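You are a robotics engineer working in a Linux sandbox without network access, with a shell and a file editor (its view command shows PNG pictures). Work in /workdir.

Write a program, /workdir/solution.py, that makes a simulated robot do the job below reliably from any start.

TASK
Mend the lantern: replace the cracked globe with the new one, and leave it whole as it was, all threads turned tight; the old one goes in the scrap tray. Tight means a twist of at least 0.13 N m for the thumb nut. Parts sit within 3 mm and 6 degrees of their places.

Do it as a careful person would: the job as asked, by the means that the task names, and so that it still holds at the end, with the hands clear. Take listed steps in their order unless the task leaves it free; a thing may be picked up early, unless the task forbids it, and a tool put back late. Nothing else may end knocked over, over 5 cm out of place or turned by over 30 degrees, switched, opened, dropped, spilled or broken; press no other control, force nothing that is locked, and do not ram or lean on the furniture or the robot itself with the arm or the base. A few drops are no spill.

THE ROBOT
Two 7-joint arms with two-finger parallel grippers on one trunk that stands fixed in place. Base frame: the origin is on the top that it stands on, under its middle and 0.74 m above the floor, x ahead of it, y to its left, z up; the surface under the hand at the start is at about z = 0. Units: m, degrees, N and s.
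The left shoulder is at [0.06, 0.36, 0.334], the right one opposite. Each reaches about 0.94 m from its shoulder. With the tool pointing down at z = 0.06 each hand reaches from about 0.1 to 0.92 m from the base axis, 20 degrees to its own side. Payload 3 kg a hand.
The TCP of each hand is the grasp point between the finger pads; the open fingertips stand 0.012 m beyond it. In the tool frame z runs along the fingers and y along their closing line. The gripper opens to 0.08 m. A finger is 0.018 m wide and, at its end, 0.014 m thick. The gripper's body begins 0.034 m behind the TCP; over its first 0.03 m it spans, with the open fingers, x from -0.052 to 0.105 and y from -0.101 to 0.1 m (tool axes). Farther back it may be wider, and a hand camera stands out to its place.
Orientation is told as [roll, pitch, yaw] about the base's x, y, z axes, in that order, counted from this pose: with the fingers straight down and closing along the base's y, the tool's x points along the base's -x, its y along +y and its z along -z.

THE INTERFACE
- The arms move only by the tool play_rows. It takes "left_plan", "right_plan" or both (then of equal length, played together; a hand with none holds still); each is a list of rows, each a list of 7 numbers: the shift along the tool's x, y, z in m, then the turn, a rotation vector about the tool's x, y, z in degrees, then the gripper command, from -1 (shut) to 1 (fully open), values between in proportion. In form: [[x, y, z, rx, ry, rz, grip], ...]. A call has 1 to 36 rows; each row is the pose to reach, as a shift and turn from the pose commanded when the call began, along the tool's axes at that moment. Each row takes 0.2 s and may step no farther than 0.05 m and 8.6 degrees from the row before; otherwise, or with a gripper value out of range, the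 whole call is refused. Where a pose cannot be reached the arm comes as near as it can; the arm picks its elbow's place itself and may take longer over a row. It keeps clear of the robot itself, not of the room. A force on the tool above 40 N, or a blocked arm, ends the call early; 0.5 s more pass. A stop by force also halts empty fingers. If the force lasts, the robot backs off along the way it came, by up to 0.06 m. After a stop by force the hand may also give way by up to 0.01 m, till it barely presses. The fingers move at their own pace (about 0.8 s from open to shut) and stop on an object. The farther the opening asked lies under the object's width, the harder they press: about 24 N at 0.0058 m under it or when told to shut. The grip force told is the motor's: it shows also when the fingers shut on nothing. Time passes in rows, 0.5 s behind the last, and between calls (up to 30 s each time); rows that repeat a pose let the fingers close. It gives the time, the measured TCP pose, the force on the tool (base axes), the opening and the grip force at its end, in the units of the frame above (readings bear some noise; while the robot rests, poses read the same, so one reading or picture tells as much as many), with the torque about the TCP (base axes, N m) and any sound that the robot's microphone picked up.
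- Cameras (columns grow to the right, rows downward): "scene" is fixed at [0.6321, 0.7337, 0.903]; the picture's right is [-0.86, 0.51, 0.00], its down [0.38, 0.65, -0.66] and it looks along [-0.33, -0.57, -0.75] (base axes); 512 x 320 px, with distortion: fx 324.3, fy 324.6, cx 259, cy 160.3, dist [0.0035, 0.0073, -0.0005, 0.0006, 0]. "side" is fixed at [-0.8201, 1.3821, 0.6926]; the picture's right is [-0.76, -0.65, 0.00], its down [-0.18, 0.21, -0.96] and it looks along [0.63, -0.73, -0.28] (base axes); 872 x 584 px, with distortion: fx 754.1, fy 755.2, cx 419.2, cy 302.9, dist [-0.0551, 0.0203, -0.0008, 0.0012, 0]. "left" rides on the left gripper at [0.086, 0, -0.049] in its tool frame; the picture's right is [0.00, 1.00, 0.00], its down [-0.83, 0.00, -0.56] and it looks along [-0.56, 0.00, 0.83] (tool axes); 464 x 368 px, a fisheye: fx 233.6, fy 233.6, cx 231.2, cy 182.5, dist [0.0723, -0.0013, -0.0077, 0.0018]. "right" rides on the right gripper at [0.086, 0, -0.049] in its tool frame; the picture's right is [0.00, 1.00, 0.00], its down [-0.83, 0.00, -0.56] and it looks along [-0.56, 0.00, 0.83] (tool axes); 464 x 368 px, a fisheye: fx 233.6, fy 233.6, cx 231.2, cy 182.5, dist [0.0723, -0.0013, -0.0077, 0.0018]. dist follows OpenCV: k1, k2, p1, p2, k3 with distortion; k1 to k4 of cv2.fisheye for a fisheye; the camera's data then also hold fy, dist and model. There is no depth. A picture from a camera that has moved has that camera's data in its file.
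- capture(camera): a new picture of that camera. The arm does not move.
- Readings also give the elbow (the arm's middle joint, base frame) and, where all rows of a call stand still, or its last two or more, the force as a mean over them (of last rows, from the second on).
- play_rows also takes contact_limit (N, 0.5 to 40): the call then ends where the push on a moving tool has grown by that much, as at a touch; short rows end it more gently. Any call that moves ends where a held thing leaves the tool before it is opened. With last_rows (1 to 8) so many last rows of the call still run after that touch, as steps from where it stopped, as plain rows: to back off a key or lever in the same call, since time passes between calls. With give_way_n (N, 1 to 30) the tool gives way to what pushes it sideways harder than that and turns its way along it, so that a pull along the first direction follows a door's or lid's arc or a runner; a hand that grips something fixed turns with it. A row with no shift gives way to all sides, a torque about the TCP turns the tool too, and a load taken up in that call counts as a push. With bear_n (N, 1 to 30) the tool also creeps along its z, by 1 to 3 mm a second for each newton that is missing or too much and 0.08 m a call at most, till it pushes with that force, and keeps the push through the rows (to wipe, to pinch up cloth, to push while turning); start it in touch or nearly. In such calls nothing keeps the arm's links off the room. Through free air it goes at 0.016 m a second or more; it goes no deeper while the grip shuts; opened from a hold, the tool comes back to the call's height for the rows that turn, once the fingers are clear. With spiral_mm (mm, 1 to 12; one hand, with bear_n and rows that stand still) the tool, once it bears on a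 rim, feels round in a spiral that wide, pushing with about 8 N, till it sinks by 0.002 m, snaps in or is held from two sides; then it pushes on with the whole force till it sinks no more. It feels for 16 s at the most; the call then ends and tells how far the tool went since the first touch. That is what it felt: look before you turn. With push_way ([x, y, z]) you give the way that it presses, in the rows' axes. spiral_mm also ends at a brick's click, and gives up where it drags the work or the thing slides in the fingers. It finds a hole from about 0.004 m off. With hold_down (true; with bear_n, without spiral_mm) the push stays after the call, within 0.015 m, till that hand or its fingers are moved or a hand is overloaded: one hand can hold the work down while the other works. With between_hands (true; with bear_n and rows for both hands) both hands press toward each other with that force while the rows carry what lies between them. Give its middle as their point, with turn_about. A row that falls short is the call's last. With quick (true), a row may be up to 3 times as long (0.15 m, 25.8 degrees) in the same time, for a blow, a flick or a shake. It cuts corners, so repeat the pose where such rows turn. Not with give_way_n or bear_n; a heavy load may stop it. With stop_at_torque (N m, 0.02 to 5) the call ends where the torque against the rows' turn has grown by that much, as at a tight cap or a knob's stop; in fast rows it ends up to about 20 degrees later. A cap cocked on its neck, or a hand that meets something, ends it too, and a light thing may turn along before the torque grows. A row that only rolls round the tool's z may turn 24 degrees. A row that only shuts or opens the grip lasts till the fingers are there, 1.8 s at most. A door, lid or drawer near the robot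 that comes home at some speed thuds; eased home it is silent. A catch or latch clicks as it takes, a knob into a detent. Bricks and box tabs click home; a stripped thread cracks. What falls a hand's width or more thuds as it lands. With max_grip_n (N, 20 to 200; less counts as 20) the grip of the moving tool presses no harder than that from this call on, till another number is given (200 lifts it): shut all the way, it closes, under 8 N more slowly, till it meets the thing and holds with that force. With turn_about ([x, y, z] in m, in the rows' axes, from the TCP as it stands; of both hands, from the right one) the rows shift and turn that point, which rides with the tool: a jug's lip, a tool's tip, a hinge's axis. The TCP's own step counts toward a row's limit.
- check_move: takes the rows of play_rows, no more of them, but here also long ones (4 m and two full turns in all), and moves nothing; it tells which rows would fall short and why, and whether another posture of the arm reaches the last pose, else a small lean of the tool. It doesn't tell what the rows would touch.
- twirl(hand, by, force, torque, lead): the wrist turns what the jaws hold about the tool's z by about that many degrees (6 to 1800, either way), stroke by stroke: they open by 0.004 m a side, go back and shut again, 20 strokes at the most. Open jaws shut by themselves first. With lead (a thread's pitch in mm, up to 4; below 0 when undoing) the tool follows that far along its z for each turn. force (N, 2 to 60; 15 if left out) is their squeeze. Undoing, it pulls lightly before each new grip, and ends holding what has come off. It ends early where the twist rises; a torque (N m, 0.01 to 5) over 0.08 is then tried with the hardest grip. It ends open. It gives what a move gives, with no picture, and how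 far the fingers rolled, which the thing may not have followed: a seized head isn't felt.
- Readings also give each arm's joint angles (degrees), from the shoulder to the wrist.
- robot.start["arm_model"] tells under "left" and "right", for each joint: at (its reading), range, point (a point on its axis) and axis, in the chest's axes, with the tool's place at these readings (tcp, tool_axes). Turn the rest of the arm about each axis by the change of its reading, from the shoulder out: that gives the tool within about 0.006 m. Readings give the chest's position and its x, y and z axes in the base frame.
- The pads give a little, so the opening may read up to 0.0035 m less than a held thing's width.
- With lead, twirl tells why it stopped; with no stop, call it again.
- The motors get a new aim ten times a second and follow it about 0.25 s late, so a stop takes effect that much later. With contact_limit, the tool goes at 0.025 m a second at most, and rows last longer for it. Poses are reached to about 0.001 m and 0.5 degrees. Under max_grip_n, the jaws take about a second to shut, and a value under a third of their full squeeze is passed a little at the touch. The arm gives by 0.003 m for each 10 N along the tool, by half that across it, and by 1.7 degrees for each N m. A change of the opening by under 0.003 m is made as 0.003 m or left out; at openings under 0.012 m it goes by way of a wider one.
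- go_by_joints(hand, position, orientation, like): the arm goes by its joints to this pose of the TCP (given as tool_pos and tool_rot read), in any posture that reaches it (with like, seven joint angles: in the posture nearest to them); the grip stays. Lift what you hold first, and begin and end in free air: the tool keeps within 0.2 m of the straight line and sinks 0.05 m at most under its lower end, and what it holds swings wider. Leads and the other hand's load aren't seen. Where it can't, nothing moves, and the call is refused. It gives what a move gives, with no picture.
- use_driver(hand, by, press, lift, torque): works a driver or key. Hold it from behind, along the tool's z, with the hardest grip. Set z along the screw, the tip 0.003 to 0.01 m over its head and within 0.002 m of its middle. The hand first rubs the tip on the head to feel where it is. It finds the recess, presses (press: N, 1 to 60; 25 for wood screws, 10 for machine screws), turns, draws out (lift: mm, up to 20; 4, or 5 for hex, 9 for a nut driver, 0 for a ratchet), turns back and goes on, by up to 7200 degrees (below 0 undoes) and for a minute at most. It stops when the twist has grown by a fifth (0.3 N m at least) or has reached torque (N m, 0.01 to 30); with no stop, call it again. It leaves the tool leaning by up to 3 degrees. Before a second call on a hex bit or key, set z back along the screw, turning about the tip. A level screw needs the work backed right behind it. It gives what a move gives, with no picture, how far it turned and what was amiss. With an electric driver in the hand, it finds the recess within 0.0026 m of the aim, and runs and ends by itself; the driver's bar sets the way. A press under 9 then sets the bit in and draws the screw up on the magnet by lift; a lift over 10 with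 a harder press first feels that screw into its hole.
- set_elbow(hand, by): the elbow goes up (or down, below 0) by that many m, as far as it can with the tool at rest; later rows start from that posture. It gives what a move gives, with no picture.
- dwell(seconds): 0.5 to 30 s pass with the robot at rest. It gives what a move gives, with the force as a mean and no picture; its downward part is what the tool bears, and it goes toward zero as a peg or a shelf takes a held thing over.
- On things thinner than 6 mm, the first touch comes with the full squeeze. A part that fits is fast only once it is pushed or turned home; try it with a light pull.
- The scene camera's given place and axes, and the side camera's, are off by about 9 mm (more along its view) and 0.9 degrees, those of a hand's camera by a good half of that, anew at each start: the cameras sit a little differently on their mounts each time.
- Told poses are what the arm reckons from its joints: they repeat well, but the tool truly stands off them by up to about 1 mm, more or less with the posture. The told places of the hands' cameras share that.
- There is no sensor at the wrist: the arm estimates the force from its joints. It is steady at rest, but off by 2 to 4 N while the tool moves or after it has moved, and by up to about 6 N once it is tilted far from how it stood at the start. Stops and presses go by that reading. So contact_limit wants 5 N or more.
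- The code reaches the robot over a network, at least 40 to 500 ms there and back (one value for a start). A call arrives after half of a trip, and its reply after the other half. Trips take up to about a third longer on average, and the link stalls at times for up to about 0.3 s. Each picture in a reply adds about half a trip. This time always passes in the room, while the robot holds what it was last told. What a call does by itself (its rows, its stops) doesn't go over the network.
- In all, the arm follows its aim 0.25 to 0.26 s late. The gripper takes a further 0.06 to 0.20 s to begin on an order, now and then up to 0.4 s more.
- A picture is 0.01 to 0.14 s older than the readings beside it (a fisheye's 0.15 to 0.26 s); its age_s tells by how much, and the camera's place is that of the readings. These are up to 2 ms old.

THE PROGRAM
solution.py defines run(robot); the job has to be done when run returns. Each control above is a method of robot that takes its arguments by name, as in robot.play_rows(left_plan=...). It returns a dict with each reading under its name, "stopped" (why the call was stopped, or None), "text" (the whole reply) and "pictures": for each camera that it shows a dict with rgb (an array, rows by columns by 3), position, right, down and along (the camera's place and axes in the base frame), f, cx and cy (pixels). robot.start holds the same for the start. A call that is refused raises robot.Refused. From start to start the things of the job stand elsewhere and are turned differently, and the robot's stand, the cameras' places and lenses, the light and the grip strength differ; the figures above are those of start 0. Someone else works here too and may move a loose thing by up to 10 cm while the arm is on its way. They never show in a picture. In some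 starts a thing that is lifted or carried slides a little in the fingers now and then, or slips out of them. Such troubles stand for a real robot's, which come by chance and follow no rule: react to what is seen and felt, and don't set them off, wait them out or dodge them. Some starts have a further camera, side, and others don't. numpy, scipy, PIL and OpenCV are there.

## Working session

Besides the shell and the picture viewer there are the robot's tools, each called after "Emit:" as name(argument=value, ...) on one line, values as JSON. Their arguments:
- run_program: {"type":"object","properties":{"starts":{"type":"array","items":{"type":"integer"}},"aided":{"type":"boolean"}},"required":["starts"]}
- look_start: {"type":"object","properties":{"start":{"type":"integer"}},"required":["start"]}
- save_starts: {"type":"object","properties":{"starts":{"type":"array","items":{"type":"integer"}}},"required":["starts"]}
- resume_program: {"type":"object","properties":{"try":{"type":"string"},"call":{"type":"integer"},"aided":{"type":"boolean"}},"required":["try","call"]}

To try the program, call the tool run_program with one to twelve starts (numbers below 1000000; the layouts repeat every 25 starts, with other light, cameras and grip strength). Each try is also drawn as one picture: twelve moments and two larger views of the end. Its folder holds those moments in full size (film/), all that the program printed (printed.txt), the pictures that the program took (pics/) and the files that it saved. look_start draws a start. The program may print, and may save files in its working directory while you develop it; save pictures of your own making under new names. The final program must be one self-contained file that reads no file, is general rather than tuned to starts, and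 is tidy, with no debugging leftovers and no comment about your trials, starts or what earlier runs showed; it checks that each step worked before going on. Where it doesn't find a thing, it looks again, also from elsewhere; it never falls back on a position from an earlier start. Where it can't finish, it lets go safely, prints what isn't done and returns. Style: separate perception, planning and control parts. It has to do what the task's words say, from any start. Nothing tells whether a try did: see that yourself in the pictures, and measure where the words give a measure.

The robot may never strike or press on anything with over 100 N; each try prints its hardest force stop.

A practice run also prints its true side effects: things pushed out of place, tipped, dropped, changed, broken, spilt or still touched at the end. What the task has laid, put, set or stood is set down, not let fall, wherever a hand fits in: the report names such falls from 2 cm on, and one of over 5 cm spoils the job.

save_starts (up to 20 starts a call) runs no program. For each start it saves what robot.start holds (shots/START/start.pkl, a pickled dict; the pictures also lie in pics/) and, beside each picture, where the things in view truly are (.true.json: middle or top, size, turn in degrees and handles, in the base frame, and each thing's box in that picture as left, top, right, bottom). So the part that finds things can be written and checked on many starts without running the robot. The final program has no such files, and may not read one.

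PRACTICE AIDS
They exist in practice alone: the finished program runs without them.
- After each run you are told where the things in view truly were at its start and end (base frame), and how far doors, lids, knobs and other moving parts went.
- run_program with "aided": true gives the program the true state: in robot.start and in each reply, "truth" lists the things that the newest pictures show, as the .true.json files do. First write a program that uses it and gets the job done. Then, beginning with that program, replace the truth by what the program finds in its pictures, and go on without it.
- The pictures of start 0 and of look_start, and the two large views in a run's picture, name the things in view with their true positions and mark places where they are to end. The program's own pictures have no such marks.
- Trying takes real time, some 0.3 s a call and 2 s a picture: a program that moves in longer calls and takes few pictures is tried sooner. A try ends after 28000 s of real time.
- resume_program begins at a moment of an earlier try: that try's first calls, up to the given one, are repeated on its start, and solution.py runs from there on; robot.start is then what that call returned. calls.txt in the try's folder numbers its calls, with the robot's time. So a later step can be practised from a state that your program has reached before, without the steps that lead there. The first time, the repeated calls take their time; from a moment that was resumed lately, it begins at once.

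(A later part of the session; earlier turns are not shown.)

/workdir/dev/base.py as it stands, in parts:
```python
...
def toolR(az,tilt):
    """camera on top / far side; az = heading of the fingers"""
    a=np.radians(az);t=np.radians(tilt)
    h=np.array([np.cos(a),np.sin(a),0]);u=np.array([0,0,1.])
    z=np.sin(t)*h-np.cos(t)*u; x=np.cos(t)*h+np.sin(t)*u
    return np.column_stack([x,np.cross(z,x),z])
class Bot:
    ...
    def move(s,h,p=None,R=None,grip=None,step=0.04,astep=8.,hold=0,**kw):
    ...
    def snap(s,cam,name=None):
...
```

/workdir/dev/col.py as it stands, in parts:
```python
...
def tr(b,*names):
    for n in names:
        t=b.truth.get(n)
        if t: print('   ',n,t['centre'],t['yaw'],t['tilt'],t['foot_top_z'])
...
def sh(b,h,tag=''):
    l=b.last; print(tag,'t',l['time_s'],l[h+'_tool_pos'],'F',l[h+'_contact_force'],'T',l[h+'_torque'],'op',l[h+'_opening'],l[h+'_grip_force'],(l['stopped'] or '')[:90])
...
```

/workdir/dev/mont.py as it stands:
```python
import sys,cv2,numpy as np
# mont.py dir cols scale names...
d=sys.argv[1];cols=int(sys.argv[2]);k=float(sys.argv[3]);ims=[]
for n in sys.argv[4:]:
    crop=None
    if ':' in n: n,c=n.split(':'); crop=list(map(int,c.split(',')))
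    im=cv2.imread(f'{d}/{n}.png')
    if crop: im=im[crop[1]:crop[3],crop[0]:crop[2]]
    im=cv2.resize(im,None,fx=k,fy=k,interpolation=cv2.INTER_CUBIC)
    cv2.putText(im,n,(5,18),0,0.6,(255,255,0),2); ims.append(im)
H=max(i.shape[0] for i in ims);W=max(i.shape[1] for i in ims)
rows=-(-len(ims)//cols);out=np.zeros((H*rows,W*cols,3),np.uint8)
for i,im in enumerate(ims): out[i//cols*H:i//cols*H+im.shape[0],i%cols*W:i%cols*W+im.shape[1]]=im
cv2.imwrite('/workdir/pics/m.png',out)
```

View /workdir/start0/pics/000_scene.png

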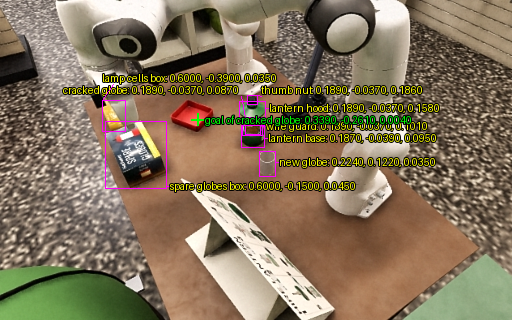

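```bash
cd /workdir; python3 - <<'E'
import json,glob,pickle,numpy as np
for s in range(25):
    T={}
    for f in glob.glob(f'shots/{s}/pics/*.true.json'):
        j=json.load(open(f))
        for t in (j['things'] if isinstance(j,dict) else j): T[t['name']]=t
    st=pickle.load(open(f'shots/{s}/start.pkl','rb'))
    def g(n):
        t=T.get(n)
        if not t: return '   --   '
        c=t.get('centre') or t.get('top')
        return f"({c[0]:.2f},{c[1]:.2f},{t.get('yaw',0):.0f})"
    print(s,'L',g('lantern base'),'N',g('new globe'),'T',g('lamp scrap'),'leaf',g('leaflet'),'sp',g('spare globes box'),'ce',g('lamp cells box'),list(st['pictures']))
print(json.dumps(json.load(open('shots/0/pics/000_scene.true.json')))[:3500])
E
```

```text
0 L (0.19,-0.04,-124) N (0.22,0.12,-163) T (0.34,-0.26,-59) leaf    --    sp (0.60,-0.15,-89) ce (0.60,-0.39,-92) ['scene', 'right', 'left', 'side']
1 L (0.22,0.09,-98) N (0.10,-0.01,-36) T (0.31,-0.24,-102) leaf (0.53,0.43,-78) sp (0.65,-0.10,-89) ce    --    ['scene', 'right', 'left', 'side']
2 L (0.34,-0.23,-148) N (0.13,-0.17,-170) T (0.31,-0.46,47) leaf (0.57,-0.07,-87) sp (0.65,-0.40,-89) ce    --    ['scene', 'right', 'left', 'side']
3 L (0.19,0.16,-66) N (0.18,0.04,86) T (0.14,-0.16,-71) leaf (0.43,0.38,-78) sp (0.55,-0.10,-89) ce    --    ['scene', 'right', 'left', 'side']
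4 L (0.15,-0.02,-53) N (0.16,0.14,-162) T (0.16,-0.19,-113) leaf (0.47,0.37,-75) sp (0.60,-0.05,-89) ce (0.60,-0.29,-92) ['scene', 'right', 'left', 'side']
5 L (0.29,0.32,-99) N (0.22,0.13,171) T (0.19,-0.16,-65) leaf (0.52,0.43,-77) sp (0.65,0.00,-89) ce    --    ['scene', 'right', 'left', 'side']
6 L (0.26,0.14,-81) N (0.08,0.20,-97) T (0.19,-0.16,-72) leaf (0.44,0.55,-80) sp (0.60,0.00,-89) ce    --    ['scene', 'right', 'left', 'side']
7 L (0.16,-0.23,-24) N (0.28,-0.26,-132) T (0.28,-0.45,140) leaf (0.56,0.13,-71) sp    --    ce    --    ['scene', 'right', 'left', 'side']
8 L (0.02,0.21,-79) N (0.18,0.23,46) T (0.17,0.03,-174) leaf (0.41,0.55,-78) sp (0.55,0.00,-89) ce (0.55,-0.24,-92) ['scene', 'right', 'left', 'side']
9 L (0.07,0.15,-129) N (0.19,0.01,-141) T (0.18,-0.20,-70) leaf (0.40,0.33,-106) sp (0.55,-0.05,-89) ce    --    ['scene', 'right', 'left', 'side']
10 L (0.18,0.10,-153) N (0.13,-0.08,-10) T (0.22,-0.26,-127) leaf (0.59,0.44,-82) sp (0.65,-0.10,-89) ce (0.65,-0.34,-92) ['scene', 'right', 'left', 'side']
11 L (0.33,-0.25,-65) N (0.18,-0.15,-74) T (0.25,-0.45,-85) leaf (0.55,0.02,-88) sp    --    ce    --    ['scene', 'right', 'left', 'side']
12 L (0.11,0.14,-134) N (0.17,-0.00,137) T (0.16,-0.16,-113) leaf (0.51,0.47,-95) sp (0.60,-0.05,-89) ce    --    ['scene', 'right', 'left', 'side']
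13 L (0.12,0.09,-126) N (0.21,0.20,-70) T (0.17,-0.11,-65) leaf (0.41,0.42,-83) sp (0.55,0.00,-89) ce (0.55,-0.24,-92) ['scene', 'right', 'left', 'side']
14 L (0.12,0.14,-97) N (0.14,-0.03,-145) T (0.26,-0.24,-101) leaf (0.44,0.38,-94) sp (0.60,-0.15,-89) ce    --    ['scene', 'right', 'left', 'side']
15 L (0.05,0.19,-103) N (0.23,0.07,104) T (0.13,-0.18,-71) leaf (0.47,0.33,-74) sp    --    ce (0.55,-0.29,-92) ['scene', 'right', 'left', 'side']
16 L (0.13,-0.12,-84) N (0.36,-0.35,97) T (0.14,-0.55,-125) leaf (0.50,0.17,-71) sp (0.65,-0.40,-89) ce (0.65,-0.64,-92) ['scene', 'right', 'left', 'side']
17 L (0.19,0.09,-56) N (0.22,0.23,-72) T (0.16,-0.07,-173) leaf (0.44,0.52,-70) sp (0.60,-0.05,-89) ce (0.60,-0.29,-92) ['scene', 'right', 'left', 'side']
18 L (0.17,0.20,-94) N (0.03,0.10,-114) T (0.14,-0.06,-105) leaf (0.43,0.43,-109) sp (0.55,-0.10,-89) ce    --    ['scene', 'right', 'left', 'side']
19 L (0.10,0.19,-74) N (0.20,0.21,-13) T (0.11,-0.14,-116) leaf (0.42,0.51,-90) sp (0.55,-0.05,-89) ce    --    ['scene', 'right', 'left', 'side']
20 L (0.30,-0.28,-64) N (0.12,-0.15,-10) T (0.14,-0.54,-91) leaf (0.59,0.07,-78) sp (0.65,-0.40,-89) ce (0.65,-0.64,-92) ['scene', 'right', 'left', 'side']
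21 L (0.11,-0.19,-111) N (0.24,-0.38,-29) T (0.26,-0.56,-110) leaf (0.56,0.11,-83) sp (0.65,-0.40,-89) ce    --    ['scene', 'right', 'left', 'side']
22 L (0.24,0.21,-145) N (0.08,0.23,-170) T (0.17,-0.08,-66) leaf (0.59,0.29,-90) sp (0.60,-0.05,-89) ce (0.60,-0.29,-92) ['scene', 'right', 'left', 'side']
23 L (0.15,-0.11,-27) N (0.29,0.06,-11) T (0.30,-0.31,-126) leaf (0.62,0.23,-88) sp (0.65,-0.20,-89) ce (0.65,-0.44,-92) ['scene', 'right', 'left', 'side']
24 L (0.26,0.19,-121) N (0.10,0.22,10) T (0.17,0.01,-92) leaf (0.49,0.48,-84) sp (0.55,0.00,-89) ce (0.55,-0.24,-92) ['scene', 'right', 'left', 'side']
{"time_s": 0.0, "things": [{"name": "lantern base", "centre": [0.187, -0.039, 0.095], "size": [0.094, 0.088, 0.19], "yaw": -124.0, "tilt": 0, "foot_top_z": [0.0, 0.19], "box": [241, 125, 264, 147]}, {"name": "new globe", "centre": [0.224, 0.122, 0.035], "size": [0.056, 0.056, 0.07], "yaw": -163.0, "tilt": 0, "foot_top_z": [0.0, 0.07], "box": [259, 151, 275, 176]}, {"name": "lantern reflector", "centre": [0.189, -0.037, 0.126], "size": [0.058, 0.058, 0.021], "yaw": -124.0, "tilt": 0, "foot_top_z": [0.115, 0.136]}, {"name": "wire guard", "centre": [0.189, -0.037, 0.101], "size": [0.075, 0.075, 0.097], "yaw": -124.0, "tilt": 0, "foot_top_z": [0.052, 0.149], "box": [242, 117, 262, 135]}, {"name": "lantern hood", "centre": [0.189, -0.037, 0.158], "size": [0.092, 0.092, 0.036], "yaw": -124.0, "tilt": 0, "foot_top_z": [0.14, 0.176], "box": [239, 101, 265, 119]}, {"name": "thumb nut", "centre": [0.189, -0.037, 0.186], "size": [0.032, 0.032, 0.02], "yaw": -124.0, "tilt": 0, "foot_top_z": [0.176, 0.196], "box": [247, 95, 257, 104]}, {"name": "cracked globe", "centre": [0.189, -0.037, 0.087], "size": [0.056, 0.056, 0.07], "yaw": -124.0, "tilt": 0, "foot_top_z": [0.052, 0.122], "box":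 [245, 117, 260, 134]}, {"name": "lamp scrap", "top": [0.339, -0.261, 0.004], "size": [0.124, 0.114], "yaw": -59.0}, {"name": "spare globes box", "centre": [0.6, -0.15, 0.045], "size": [0.2, 0.13, 0.09], "yaw": -89.0, "tilt": 0, "foot_top_z": [0.0, 0.09], "box": [105, 121, 166, 188]}, {"name": "lamp cells box", "centre": [0.6, -0.39, 0.035], "size": [0.15, 0.08, 0.07], "yaw": -92.0, "tilt": 0, "foot_top_z": [0.0, 0.07], "box": [102, 100, 125, 131]}]}
```

```bash
cd /workdir; for d in runs/0*; do echo $d $(ls $d/*.png 2>/dev/null | xargs -n1 basename 2>/dev/null | tr '\n' ' '); done; python3 - <<'E'
import cv2,numpy as np
ims=[]
for s in range(12):
    for c in('left','right'):
        im=cv2.imread(f'/workdir/shots/{s}/pics/000_{c}.png'); 
        if im is None: print(s,c); continue
        im=cv2.resize(im,(309,245),interpolation=cv2.INTER_AREA); cv2.putText(im,f'{s}{c[0]}',(5,18),0,.6,(255,255,0),2); ims.append(im)
out=np.vstack([np.hstack(ims[i:i+6]) for i in range(0,24,6)]); cv2.imwrite('/workdir/pics/m.png',out)
E
```

```text
runs/003_start0 board.png film.png l0.png l1.png l2.png s0.png s1.png s2.png
runs/004_start0 a0.png a1.png b0.png b1.png b2.png b3.png film.png
runs/005_start0 b0.png film.png
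runs/006_start0 film.png g0.png h0.png h1.png h2.png h3.png n0.png n1.png n2.png n3.png o0.png o1.png o2.png o3.png o4.png o5.png
runs/007_start0 film.png g1.png l7.png o0.png o1.png o2.png o3.png o4.png o5.png o6.png o7.png
runs/008_start0 film.png gp.png gq.png i0.png i1.png i2.png i3.png i4.png
runs/009_start0 film.png
runs/010_start0 film.png gq.png r0.png r1.png r2.png r3.png r4.png r5.png r6.png r7.png r8.png r9.png
runs/011_start0 b0.png b1.png b2.png film.png
runs/012_start0 film.png
runs/013_start0 film.png
runs/014_start0 film.png
runs/015_start0 film.png
runs/016_start0 film.png
runs/017_start0 film.png
runs/018_start0 film.png
```

View /workdir/pics/m.png

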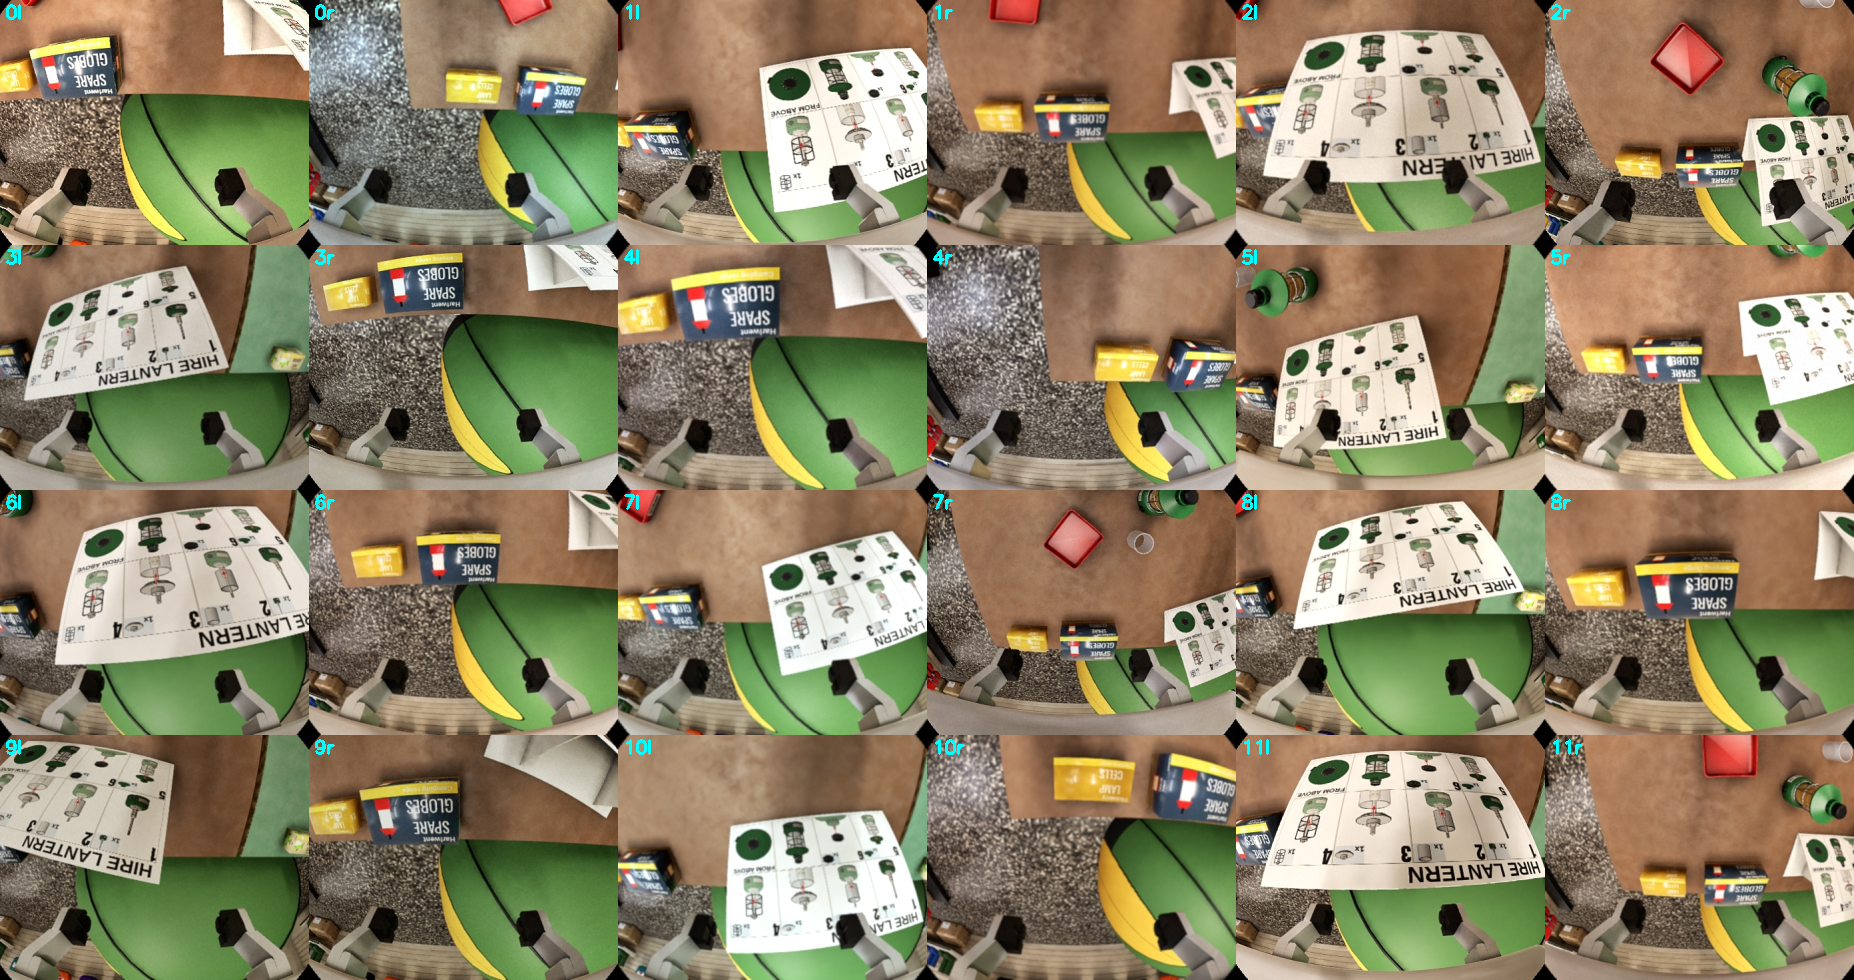

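```bash
cd /workdir; python3 - <<'E'
import cv2,numpy as np
names=['004_start0/a0','004_start0/a1','004_start0/b1','006_start0/n1','006_start0/h1','006_start0/g0','007_start0/g1','007_start0/o1','008_start0/i0','008_start0/i2','010_start0/r2','010_start0/r6']
ims=[]
for n in names:
    im=cv2.imread(f'/workdir/runs/{n}.png'); im=cv2.resize(im,(464,368)); cv2.putText(im,n,(5,18),0,.5,(255,255,0),1); ims.append(im)
out=np.vstack([np.hstack(ims[i:i+4]) for i in range(0,12,4)]); cv2.imwrite('/workdir/pics/m.png',out)
E
```

```text
(no output)
```

View /workdir/pics/m.png

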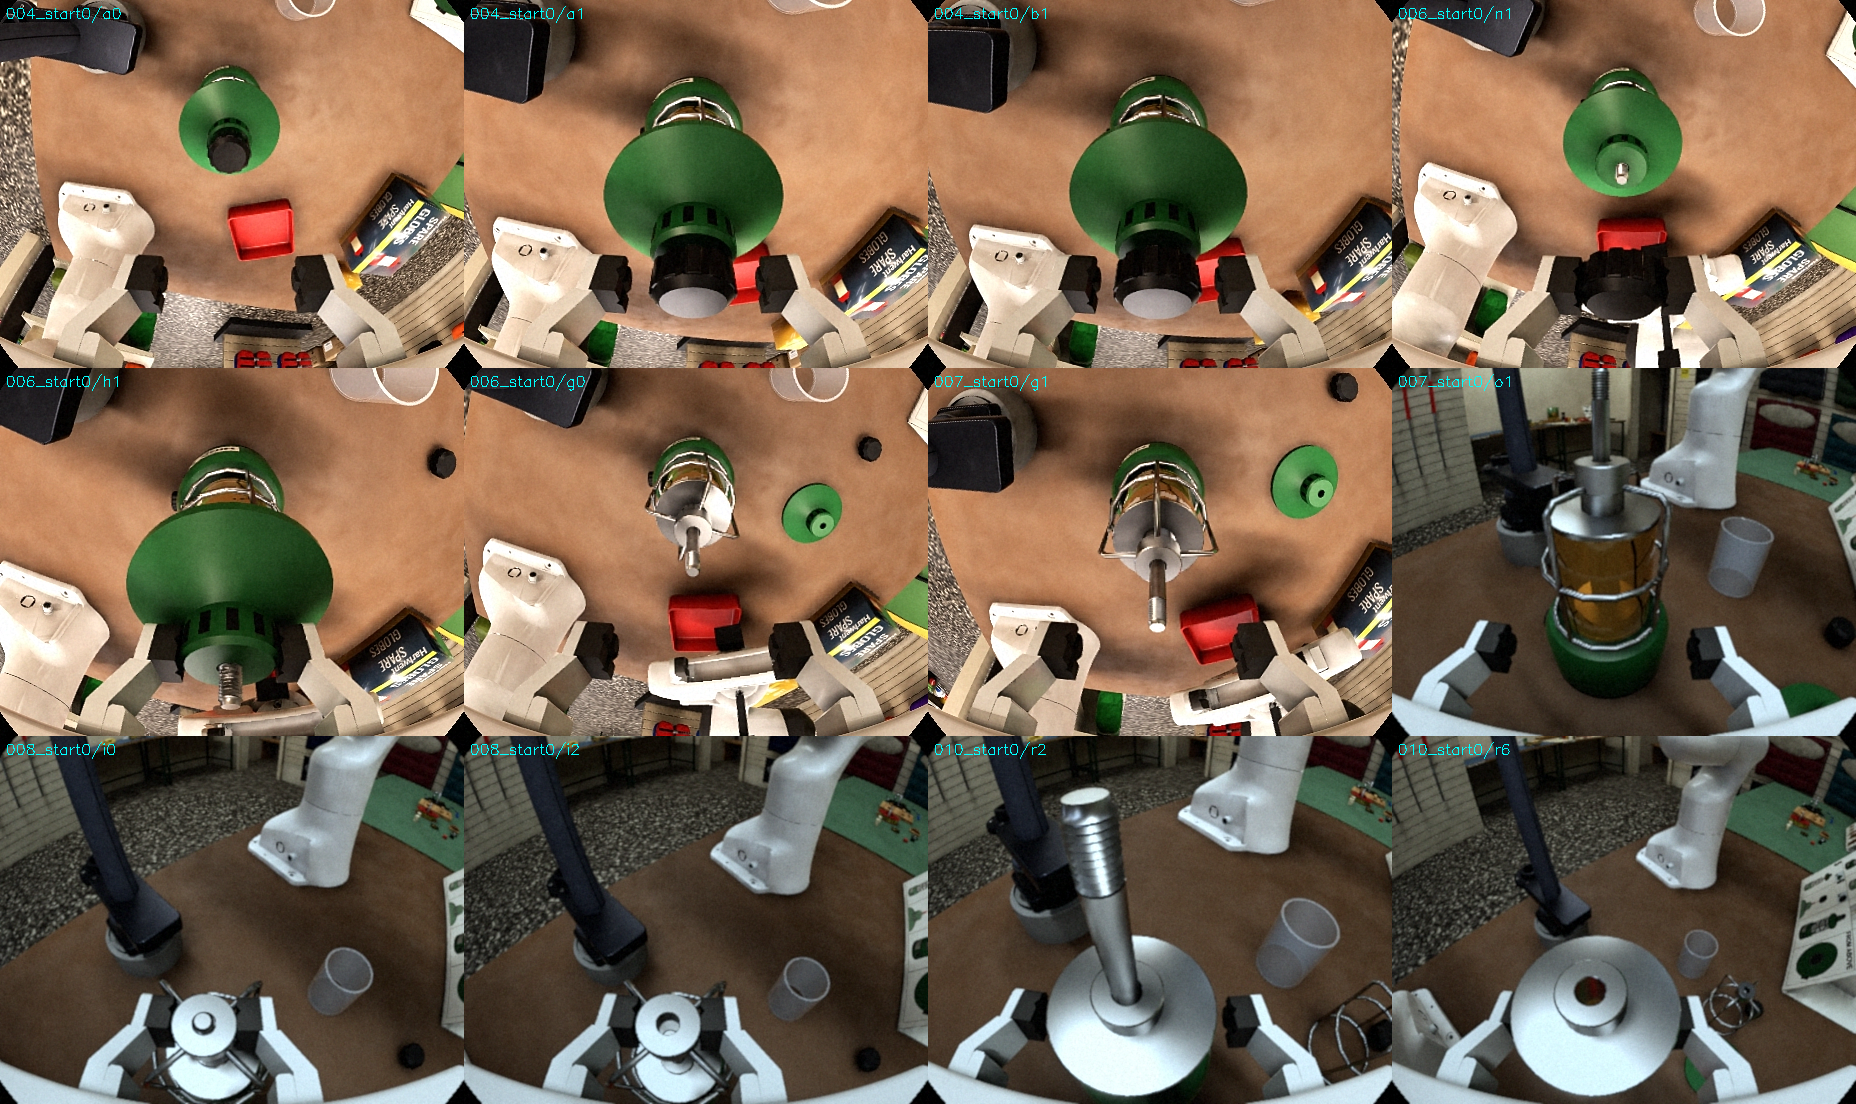

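```bash
cd /workdir; cat dev/e4.py; echo ------; cat dev/e5.py; echo -----; cat dev/e6.py; echo; cat runs/007_start0/calls.txt | cut -c1-150 | tail -40; grep -h -i -E "stroke" runs/*/printed.txt | cut -c1-260 | head -12
```

```text
def run(robot):
    b=Bot(robot)
    h='left'; o='right'
    L=np.array([0.1883,-0.037])
    b.grip[h]=-1
    p,R=b.cmd[h]
    b.move(h,p+[0,0,0.03],step=0.01,max_grip_n=20); b.show(h); b.snap(h,'n0')
    # observer
    po,Ro=look_under(np.array([0.30,-0.15,0.21]),[*L,0.19])
    q=postures(b,o,po,Ro,[(0.34,-0.26,0.09,0.035),(*L,0.05,0.2)])
    for az in (135,):
        for f in (look,look_under):
            po,Ro=f(np.array([0.30,-0.15,0.21]),[*L,0.18]); print(f.__name__,po)
            q=postures(b,o,po,Ro,[(0.34,-0.26,0.09,0.035),(*L,0.05,0.2)])
    po,Ro=look(np.array([0.33,-0.18,0.24]),[*L,0.18])
    q=postures(b,o,po,Ro,[(0.34,-0.26,0.09,0.035),(*L,0.05,0.2)])
    try:
        b.joints(o,po,Ro,q); print(extra(b.last)); b.show(o); b.snap(o,'o0')
    except robot.Refused as e: print(e)
    b.move(h,p+[0,0,0.06],rpy2R([0,0,-60])); b.show(h); b.snap(o,'o1'); b.snap(h,'n1')
    P=np.array([0.36,0.12])
    b.move(h,[*P,0.26]); b.move(h,[*P,0.03]); b.move(h,[*P,0.010],step=0.005,contact_limit=5); b.show(h); b.snap(h,'n2'); tr(b,'thumb nut')
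    b.move(h,grip=0.4); b.move(h,[*P,0.1]); b.snap(h,'n3'); tr(b,'thumb nut')
    b.move(h,[*P,0.26]); b.move(h,[*L,0.26]); b.snap(h,'h0');b.snap(o,'o2')
    b.move(h,[*L,0.172],step=0.02); b.snap(o,'o3')
    b.move(h,grip=-1); b.show(h); b.snap(h,'h1'); tr(b,'lantern hood')
    b.move(h,[*L,0.24],step=0.01); b.show(h); b.snap(h,'h2'); b.snap(o,'o4'); tr(b,'lantern hood','wire guard')
    P=np.array([0.36,0.0])
    b.move(h,[*P,0.26]); b.move(h,[*P,0.05]); b.move(h,[*P,0.025],step=0.005,contact_limit=5); b.show(h); tr(b,'lantern hood')
    b.move(h,grip=0.6); b.move(h,[*P,0.12]); b.snap(h,'h3'); tr(b,'lantern hood')
    b.move(h,[*P,0.26]); b.move(h,[*L,0.24]); b.snap(h,'g0');b.snap(o,'o5'); b.show(h)
------
def run(robot):
    b=Bot(robot)
    h='left'; o='right'
    L=np.array([0.1883,-0.0372])
    b.grip[h]=0.6
    b.move(h,[*L,0.205],rpy2R([0,0,-80]),step=0.02); b.snap(h,'g1')
    b.move(h,[0.3,0.1,0.36]); b.show(h)
    R=toolR(135,90); a=R[:,2]
    b.move(o,np.array([*L,0.13])-0.1*a,R); b.show(o); b.snap(o,'o0')
    b.move(o,np.array([*L,0.085])-0.06*a,R); b.show(o); b.snap(o,'o1')
    b.move(o,np.array([*L,0.1])-0.03*a,R,step=0.01,contact_limit=6); b.show(o); b.snap(o,'o2')
    R=toolR(135,75)
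    b.move(o,np.array([*L,0.14])-0.03*a,R,step=0.01,contact_limit=6); b.show(o); b.snap(o,'o3')
    b.move(o,np.array([*L,0.144]),R,step=0.01,contact_limit=6); b.show(o); b.snap(o,'o4')
    b.move(o,grip=-1,max_grip_n=20); b.show(o); b.snap(o,'o5'); tr(b,'wire guard','lantern reflector')
    b.move(o,np.array([*L,0.2]),R,step=0.01,contact_limit=6); b.show(o); b.snap(o,'o6'); tr(b,'wire guard','lantern reflector')
    b.move(o,np.array([*L,0.30]),R,step=0.01,contact_limit=6); b.show(o); b.snap(o,'o7'); tr(b,'wire guard','lantern reflector')
    b.snap(h,'l7')
-----
def sh(b,h,tag=''):
    l=b.last; print(tag,l[h+'_tool_pos'],'F',l[h+'_contact_force'],'T',l[h+'_torque'],'op',l[h+'_opening'],l[h+'_grip_force'],(l['stopped'] or '')[:60])
def run(robot):
    b=Bot(robot)
    h='left'; o='right'
    L=np.array([0.1883,-0.0372])
    b.grip[o]=-1; b.grip[h]=0.6
    R=toolR(135,75); a=np.array([np.cos(np.radians(135)),np.sin(np.radians(135))])
    for off in (0,0.001,0.002,0.003,0.004):
        P=L+off*a
        b.move(o,[*P,0.203],R,step=0.02); sh(b,o,'pre')
        b.move(o,[*P,0.180],R,step=0.002,contact_limit=5); sh(b,o,off); b.snap(o,f'i{int(off*1000)}'); tr(b,'wire guard','lantern base')
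        b.move(o,[*P,0.203],R,step=0.01)
    b.move(o,[*L,0.30],R,step=0.02)
    P=np.array([0.28,-0.13])
    b.move(o,[*P,0.30]); b.move(o,[*P,0.11]);b.move(o,[*P,0.085],step=0.005,contact_limit=5); b.show(o); 
    b.move(o,grip=0.3); b.snap(o,'gp'); tr(b,'wire guard','lantern base')
    b.move(o,[*P,0.2]); b.snap(o,'gq')

29 246.0 s capture
30 247.6 s play_rows
31 249.7 s play_rows
32 249.9 s capture
33 250.2 s capture
34 252.0 s play_rows
35 252.2 s capture
36 254.0 s play_rows
37 254.2 s capture
38 256.4 s play_rows
39 256.7 s capture
40 257.0 s capture
41 259.0 s play_rows
42 260.9 s play_rows
43 262.7 s play_rows
44 264.0 s play_rows
45 265.4 s play_rows
46 265.6 s capture
47 267.5 s play_rows
48 269.4 s play_rows
49 270.7 s play_rows
50 270.9 s capture
51 273.0 s play_rows
52 274.3 s play_rows
53 274.5 s capture
54 275.7 s play_rows
55 275.9 s capture
56 278.1 s play_rows
57 278.3 s capture
58 280.7 s play_rows
59 281.0 s capture
60 283.0 s play_rows
61 283.2 s capture
62 285.8 s play_rows
63 286.0 s capture
64 289.1 s play_rows
65 289.3 s capture
66 294.1 s play_rows
67 294.3 s capture
68 294.6 s capture
strokes: 5
[('stopped', None), ('time_s', 87.1), ('fingers rolled', -360.0), ('strokes', 4)]
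[('stopped', None), ('time_s', 124.8), ('fingers rolled', -360.0), ('strokes', 4)]
[('stopped', None), ('time_s', 163.4), ('fingers rolled', -360.0), ('strokes', 4)]
[('stopped', 'it has come off its thread and is still held'), ('time_s', 227.8), ('fingers rolled', -860.0), ('strokes', 6)]
[('stopped', None), ('time_s', 308.0), ('fingers rolled', 1080.0), ('strokes', 7)]
[('stopped', None), ('time_s', 372.7), ('fingers rolled', 940.0), ('strokes', 6)]
[('stopped', 'the twist at the wrist rose to the torque asked for'), ('time_s', 399.3), ('fingers rolled', 123.0), ('strokes', 3)]
strokes: 3
```

```bash
cd /workdir; python3 - <<'E'
import json,glob,collections
S=collections.defaultdict(set)
for s in range(25):
    for f in glob.glob(f'shots/{s}/pics/*.true.json'):
        for t in json.load(open(f))['things']: S[t['name']].add((tuple(t['size']),tuple(t.get('foot_top_z',()))))
for k,v in S.items(): print(k,v)
E
cat runs/007_start0/printed.txt | cut -c1-250 | tail -30; cat runs/010_start0/printed.txt | cut -c1-250 | tail -40
```

```text
lantern base {((0.094, 0.088, 0.19), (0.0, 0.19))}
new globe {((0.056, 0.056, 0.07), (0.0, 0.07))}
lantern reflector {((0.058, 0.058, 0.021), (0.115, 0.136))}
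wire guard {((0.075, 0.075, 0.097), (0.052, 0.149))}
lantern hood {((0.092, 0.092, 0.036), (0.14, 0.176))}
thumb nut {((0.032, 0.032, 0.02), (0.176, 0.196))}
cracked globe {((0.056, 0.056, 0.07), (0.052, 0.122))}
lamp scrap {((0.124, 0.114), ())}
spare globes box {((0.2, 0.13, 0.09), (0.0, 0.09))}
lamp cells box {((0.15, 0.08, 0.07), (0.0, 0.07))}
leaflet {((0.42, 0.193, 0.265), (0.0, 0.265))}
scrap tray {((0.13, 0.12, 0.035), (0.0, 0.035))}
 left t 273.0 pos [0.2997, 0.0996, 0.3607] rot [-0.2, 0.0, -79.9] F [2.2, 0.1, -1.8] T [0.06, 0.16, -0.18] open 0.0637 gf 0.0 q [28.0, -37.9, 16.8, 148.4, 11.2, 68.8, -42.6] stopped None
 right t 274.3 pos [0.2588, -0.1086, 0.1299] rot [16.1, 90.0, -28.8] F [0.6, 3.0, 0.5] T [-0.05, 0.11, 0.43] open 0.08 gf 0.1 q [-15.8, 29.0, 29.4, 147.1, 53.6, 82.8, 13.8] stopped None
 right t 275.7 pos [0.2306, -0.0794, 0.0849] rot [80.0, 90.0, 35.2] F [-0.5, 1.3, -0.6] T [0.09, 0.08, 0.21] open 0.08 gf 0.1 q [-11.3, 38.3, 29.8, 145.9, 56.6, 74.7, 9.5] stopped None
 right t 278.1 pos [0.2095, -0.0589, 0.0997] rot [10.1, 89.9, -34.8] F [0.0, 1.6, 0.9] T [0.06, -0.22, 0.25] open 0.08 gf 0.1 q [-10.3, 35.7, 33.5, 148.9, 61.5, 73.3, 9.0] stopped None
 right t 280.7 pos [0.2099, -0.0584, 0.1407] rot [0.3, 74.8, -44.5] F [0.6, 0.9, -0.9] T [-0.06, 0.08, 0.16] open 0.08 gf 0.2 q [-9.9, 13.1, 40.6, 156.8, 69.1, 70.8, 15.8] stopped None
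 right t 283.0 pos [0.1879, -0.0372, 0.144] rot [0.2, 74.9, -44.5] F [0.8, 1.4, 0.0] T [-0.03, -0.09, 0.32] open 0.08 gf 0.0 q [-7.4, 12.0, 43.8, 157.9, 74.8, 69.7, 15.4] stopped None
 right t 285.8 pos [0.1883, -0.0375, 0.1438] rot [0.2, 74.9, -44.6] F [0.3, 0.7, 0.4] T [0.06, -0.04, 0.2] open 0.0256 gf 18.4 q [-7.4, 12.1, 43.7, 157.9, 74.7, 69.7, 15.4] stopped None
    wire guard [0.188, -0.037, 0.101] -135.0 0 [0.052, 0.149]
    lantern reflector [0.188, -0.037, 0.126] -124.0 0 [0.115, 0.136]
 right t 289.1 pos [0.1882, -0.0377, 0.2001] rot [0.2, 74.9, -44.6] F [-0.6, 1.4, -0.2] T [-0.02, 0.02, 0.03] open 0.0256 gf 18.3 q [-7.8, -4.9, 44.7, 160.6, 77.9, 82.4, 22.3] stopped None
    wire guard [0.187, -0.037, 0.157] -135.0 0 [0.109, 0.206]
    lantern reflector [0.188, -0.037, 0.126] -124.0 0 [0.115, 0.136]
 right t 294.1 pos [0.1877, -0.0374, 0.3004] rot [0.2, 74.9, -44.7] F [-0.1, 0.3, -0.2] T [-0.03, -0.03, 0.09] open 0.0256 gf 18.3 q [-4.4, -28.7, 37.9, 161.4, 79.9, 100.9, 36.7] stopped None
    wire guard [0.187, -0.036, 0.257] -135.0 0 [0.209, 0.306]
    lantern reflector [0.188, -0.037, 0.126] -124.0 0 [0.115, 0.136]
 right t 301.2 pos [0.3205, 0.0803, 0.0906] rot [0.3, 75.0, -59.8] F [0.6, 1.5, 1.0] T [-0.22, 0.1, 0.3] open 0.0256 gf 19.0 q [0.0, 38.6, 40.2, 132.6, 81.5, 51.9, 18.6] stopped stopped in row 5 (right hand): the force on the tool changed by as much 
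 t 312.1 [0.1898, -0.0394, 0.1031] F [1.3, 0.5, -1.3] T [0.04, 0.11, 0.2] op 0.0797 0.1 
 t 314.3 [0.1896, -0.0393, 0.1031] F [1.2, 0.5, -0.9] T [0.01, 0.06, 0.2] op 0.0554 18.5 
    cracked globe [0.188, -0.037, 0.087] -124.0 0 [0.052, 0.122]
    lantern reflector [0.188, -0.037, 0.126] -124.0 0 [0.115, 0.136]
    lantern base [0.187, -0.039, 0.095] -124.0 0 [0.0, 0.19]
 t 316.8 [0.189, -0.0395, 0.133] F [-0.4, 1.1, -2.2] T [0.0, 0.06, 0.14] op 0.0554 18.6 
    cracked globe [0.188, -0.037, 0.117] -124.0 0 [0.082, 0.152]
    lantern reflector [0.188, -0.037, 0.156] -124.0 0 [0.145, 0.166]
    lantern base [0.187, -0.039, 0.095] -124.0 0 [0.0, 0.19]
 t 323.3 [0.1895, -0.0391, 0.27] F [0.3, 1.5, -1.2] T [-0.11, 0.0, 0.06] op 0.0554 18.6 
    cracked globe [0.188, -0.037, 0.255] -124.0 0 [0.22, 0.29]
    lantern reflector [0.188, -0.037, 0.293] -124.0 0 [0.283, 0.304]
    lantern base [0.187, -0.039, 0.095] -124.0 0 [0.0, 0.19]
 right t 324.9 pos [0.2593, -0.1089, 0.2702] rot [0.0, 75.3, -44.9] F [-0.2, 2.8, -2.8] T [0.01, 0.17, 0.31] open 0.0554 gf 18.5 q [-21.7, -14.3, 38.4, 155.0, 62.6, 100.4, 27.6] stopped None
 right t 329.6 pos [0.3306, -0.101, 0.0678] rot [-0.5, 74.9, -60.6] F [1.3, 0.5, -2.3] T [-0.12, 0.22, 0.2] open 0.0554 gf 18.2 q [-20.1, 33.7, 33.4, 144.4, 62.3, 61.3, 14.3] stopped stopped in row 2 (right hand): the force on the tool changed by as 
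    cracked globe [0.33, -0.099, 0.052] -139.0 0 [0.016, 0.087]
    lantern reflector [0.33, -0.098, 0.09] -139.0 0 [0.079, 0.101]
 right t 335.7 pos [0.2096, -0.0595, 0.0965] rot [4.2, 85.3, -40.5] F [1.4, 1.6, 1.4] T [-0.01, -0.01, 0.41] open 0.08 gf 0.1 q [-14.6, 34.8, 38.6, 150.6, 60.6, 67.3, 10.6] stopped stopped in row 3 (right hand): the force on the tool passed its limit
```

```bash
cd /workdir/dev; cat > e12.py <<'E'
def run(robot):
    b=Bot(robot)
    o='right'
    L=np.array([0.1883,-0.0372])
    b.grip[o]=1
    for i,(az,z,tilt) in enumerate([(135,.153,75),(101,.153,75),(101,.151,85),(120,.150,75)]):
        R=toolR(az,tilt)
        b.move(o,[*L,0.17],R,step=0.02)
        b.move(o,[*L,z],R,step=0.01,contact_limit=10)
        b.move(o,grip=-1,max_grip_n=200); sh(b,o,f'--{az},{z},{tilt}'); b.snap(o,f'a{i}'); tr(b,'wire guard')
        b.move(o,[*L,z+0.03],R,step=0.01); sh(b,o,'up'); b.snap(o,f'b{i}'); tr(b,'wire guard')
        b.move(o,[*L,z-0.006],R,step=0.004,contact_limit=12); sh(b,o,'push'); b.snap(o,f'c{i}'); tr(b,'wire guard','lantern base')
        b.move(o,grip=1)
E
cat base.py kin.py col.py e12.py > ../solution.py
```

```text
(no output)
```

Emit:
resume_program(try="runs/007_start0", call=58, aided=true)

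```text
start 0: the program ran to its end; ended at 326 s after 36 calls; force stops 0; side effects: none; picture: runs/019_start0/film.png
truly, at the start (base frame, m): lantern base middle [0.187, -0.039, 0.095], turned -124.0 degrees; new globe middle [0.224, 0.122, 0.035], turned -163.0 degrees; lantern reflector middle [0.189, -0.037, 0.126], turned -124.0 degrees; wire guard middle [0.189, -0.037, 0.101], turned -124.0 degrees; lantern hood middle [0.189, -0.037, 0.158], turned -124.0 degrees; thumb nut middle [0.189, -0.037, 0.186], turned -124.0 degrees; cracked globe middle [0.189, -0.037, 0.087], turned -124.0 degrees; lamp scrap top [0.339, -0.261, 0.004], turned -59.0 degrees; spare globes box middle [0.6, -0.15, 0.045], turned -89.0 degrees; lamp cells box middle [0.6, -0.39, 0.035], turned -92.0 degrees
truly, at the end (base frame, m): lantern base middle [0.187, -0.039, 0.095], turned -124.0 degrees; new globe middle [0.224, 0.122, 0.035], turned -163.0 degrees; lantern reflector middle [0.188, -0.037, 0.126], turned -124.0 degrees; wire guard middle [0.188, -0.037, 0.101], turned -148.0 degrees; lantern hood middle [0.36, 0.001, 0.018], turned -123.0 degrees; thumb nut middle [0.36, 0.121, 0.01], turned -105.0 degrees; cracked globe middle [0.188, -0.037, 0.087], turned -124.0 degrees; lamp scrap top [0.339, -0.261, 0.004], turned -59.0 degrees; scrap tray middle [0.339, -0.261, 0.018], turned -59.0 degrees; spare globes box middle [0.6, -0.15, 0.045], turned -89.0 degrees; leaflet middle [0.454, 0.418, 0.133], turned -81.0 degrees
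.153,75 t 285.0 [0.1879, -0.0376, 0.1522] F [-1.3, 2.0, 0.1] T [0.05, 0.12, 0.32] op 0.025 23.6 
    wire guard [0.188, -0.037, 0.101] -123.0 0 [0.052, 0.149]
up t 286.6 [0.1876, -0.0376, 0.1823] F [0.5, 2.1, -0.9] T [-0.04, 0.07, 0.29] op 0.025 24.1 
    wire guard [0.188, -0.037, 0.131] -123.0 0 [0.082, 0.179]
push t 289.5 [0.1878, -0.0376, 0.1518] F [0.4, 2.5, -1.6] T [-0.04, 0.06, 0.34] op 0.025 24.4 stopped in row 9 (right hand): the force on the tool changed by as much as was asked; the 
    wire guard [0.188, -0.037, 0.101] -123.0 0 [0.052, 0.149]
    lantern base [0.187, -0.039, 0.095] -124.0 0 [0.0, 0.19]
--101,0.153,75 t 297.5 [0.1883, -0.0369, 0.1534] F [1.5, 1.8, 0.7] T [-0.16, 0.15, 0.51] op 0.025 23.8 
    wire guard [0.188, -0.037, 0.101] -123.0 0 [0.052, 0.149]
up t 299.1 [0.1883, -0.0379, 0.1836] F [1.4, 1.7, -0.5] T [-0.12, 0.01, 0.21] op 0.025 23.7 
    wire guard [0.188, -0.038, 0.131] -123.0 0 [0.082, 0.179]
push t 302.0 [0.1882, -0.0366, 0.1536] F [1.8, 1.4, 0.0] T [-0.09, 0.07, 0.3] op 0.025 23.8 stopped in row 9 (right hand): the force on the tool changed by as much as was asked; the 
    wire guard [0.189, -0.037, 0.103] -124.0 0 [0.054, 0.151]
    lantern base [0.187, -0.039, 0.095] -124.0 0 [0.0, 0.19]
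--101,0.151,85 t 308.1 [0.1883, -0.0378, 0.1502] F [0.4, 0.7, -0.2] T [0.07, 0.02, 0.3] op 0.025 24.1 
    wire guard [0.188, -0.037, 0.101] -124.0 0 [0.052, 0.149]
up t 309.8 [0.1881, -0.0384, 0.1807] F [0.5, 2.2, 0.0] T [-0.21, 0.08, 0.17] op 0.025 24.2 
    wire guard [0.188, -0.037, 0.131] -124.0 0 [0.083, 0.18]
push t 312.9 [0.1886, -0.0373, 0.1497] F [0.6, 0.3, -1.4] T [-0.04, 0.08, 0.27] op 0.025 23.8 stopped in row 9 (right hand): the force on the tool changed by as much as was asked; the 
    wire guard [0.189, -0.037, 0.102] -124.0 0 [0.053, 0.15]
    lantern base [0.187, -0.039, 0.095] -124.0 0 [0.0, 0.19]
--120,0.15,75 t 319.3 [0.1877, -0.0377, 0.1504] F [1.1, 0.4, 0.7] T [-0.03, 0.09, 0.42] op 0.0253 24.7 
    wire guard [0.188, -0.037, 0.101] -147.0 0 [0.052, 0.149]
up t 321.1 [0.1881, -0.0378, 0.1801] F [1.5, 1.1, -1.9] T [0.02, 0.1, 0.15] op 0.0253 23.5 
    wire guard [0.188, -0.037, 0.13] -147.0 0 [0.082, 0.179]
push t 324.1 [0.1877, -0.0373, 0.15] F [0.0, 1.3, -1.2] T [-0.08, 0.04, 0.27] op 0.0253 24.0 stopped in row 9 (right hand): the force on the tool changed by as much as was asked; the 
    wire guard [0.188, -0.037, 0.101] -148.0 0 [0.052, 0.149]
    lantern base [0.187, -0.039, 0.095] -124.0 0 [0.0, 0.19]
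```

```bash
cd /workdir; python3 dev/mont.py runs/019_start0 4 1.6 a0:90,190,380,368 a1:90,190,380,368 a2:90,190,380,368 a3:90,190,380,368 b0:90,190,380,368 b1:90,190,380,368 b2:90,190,380,368 b3:90,190,380,368  c0:90,190,380,368 c1:90,190,380,368 c2:90,190,380,368 c3:90,190,380,368
```

```text
(no output)
```

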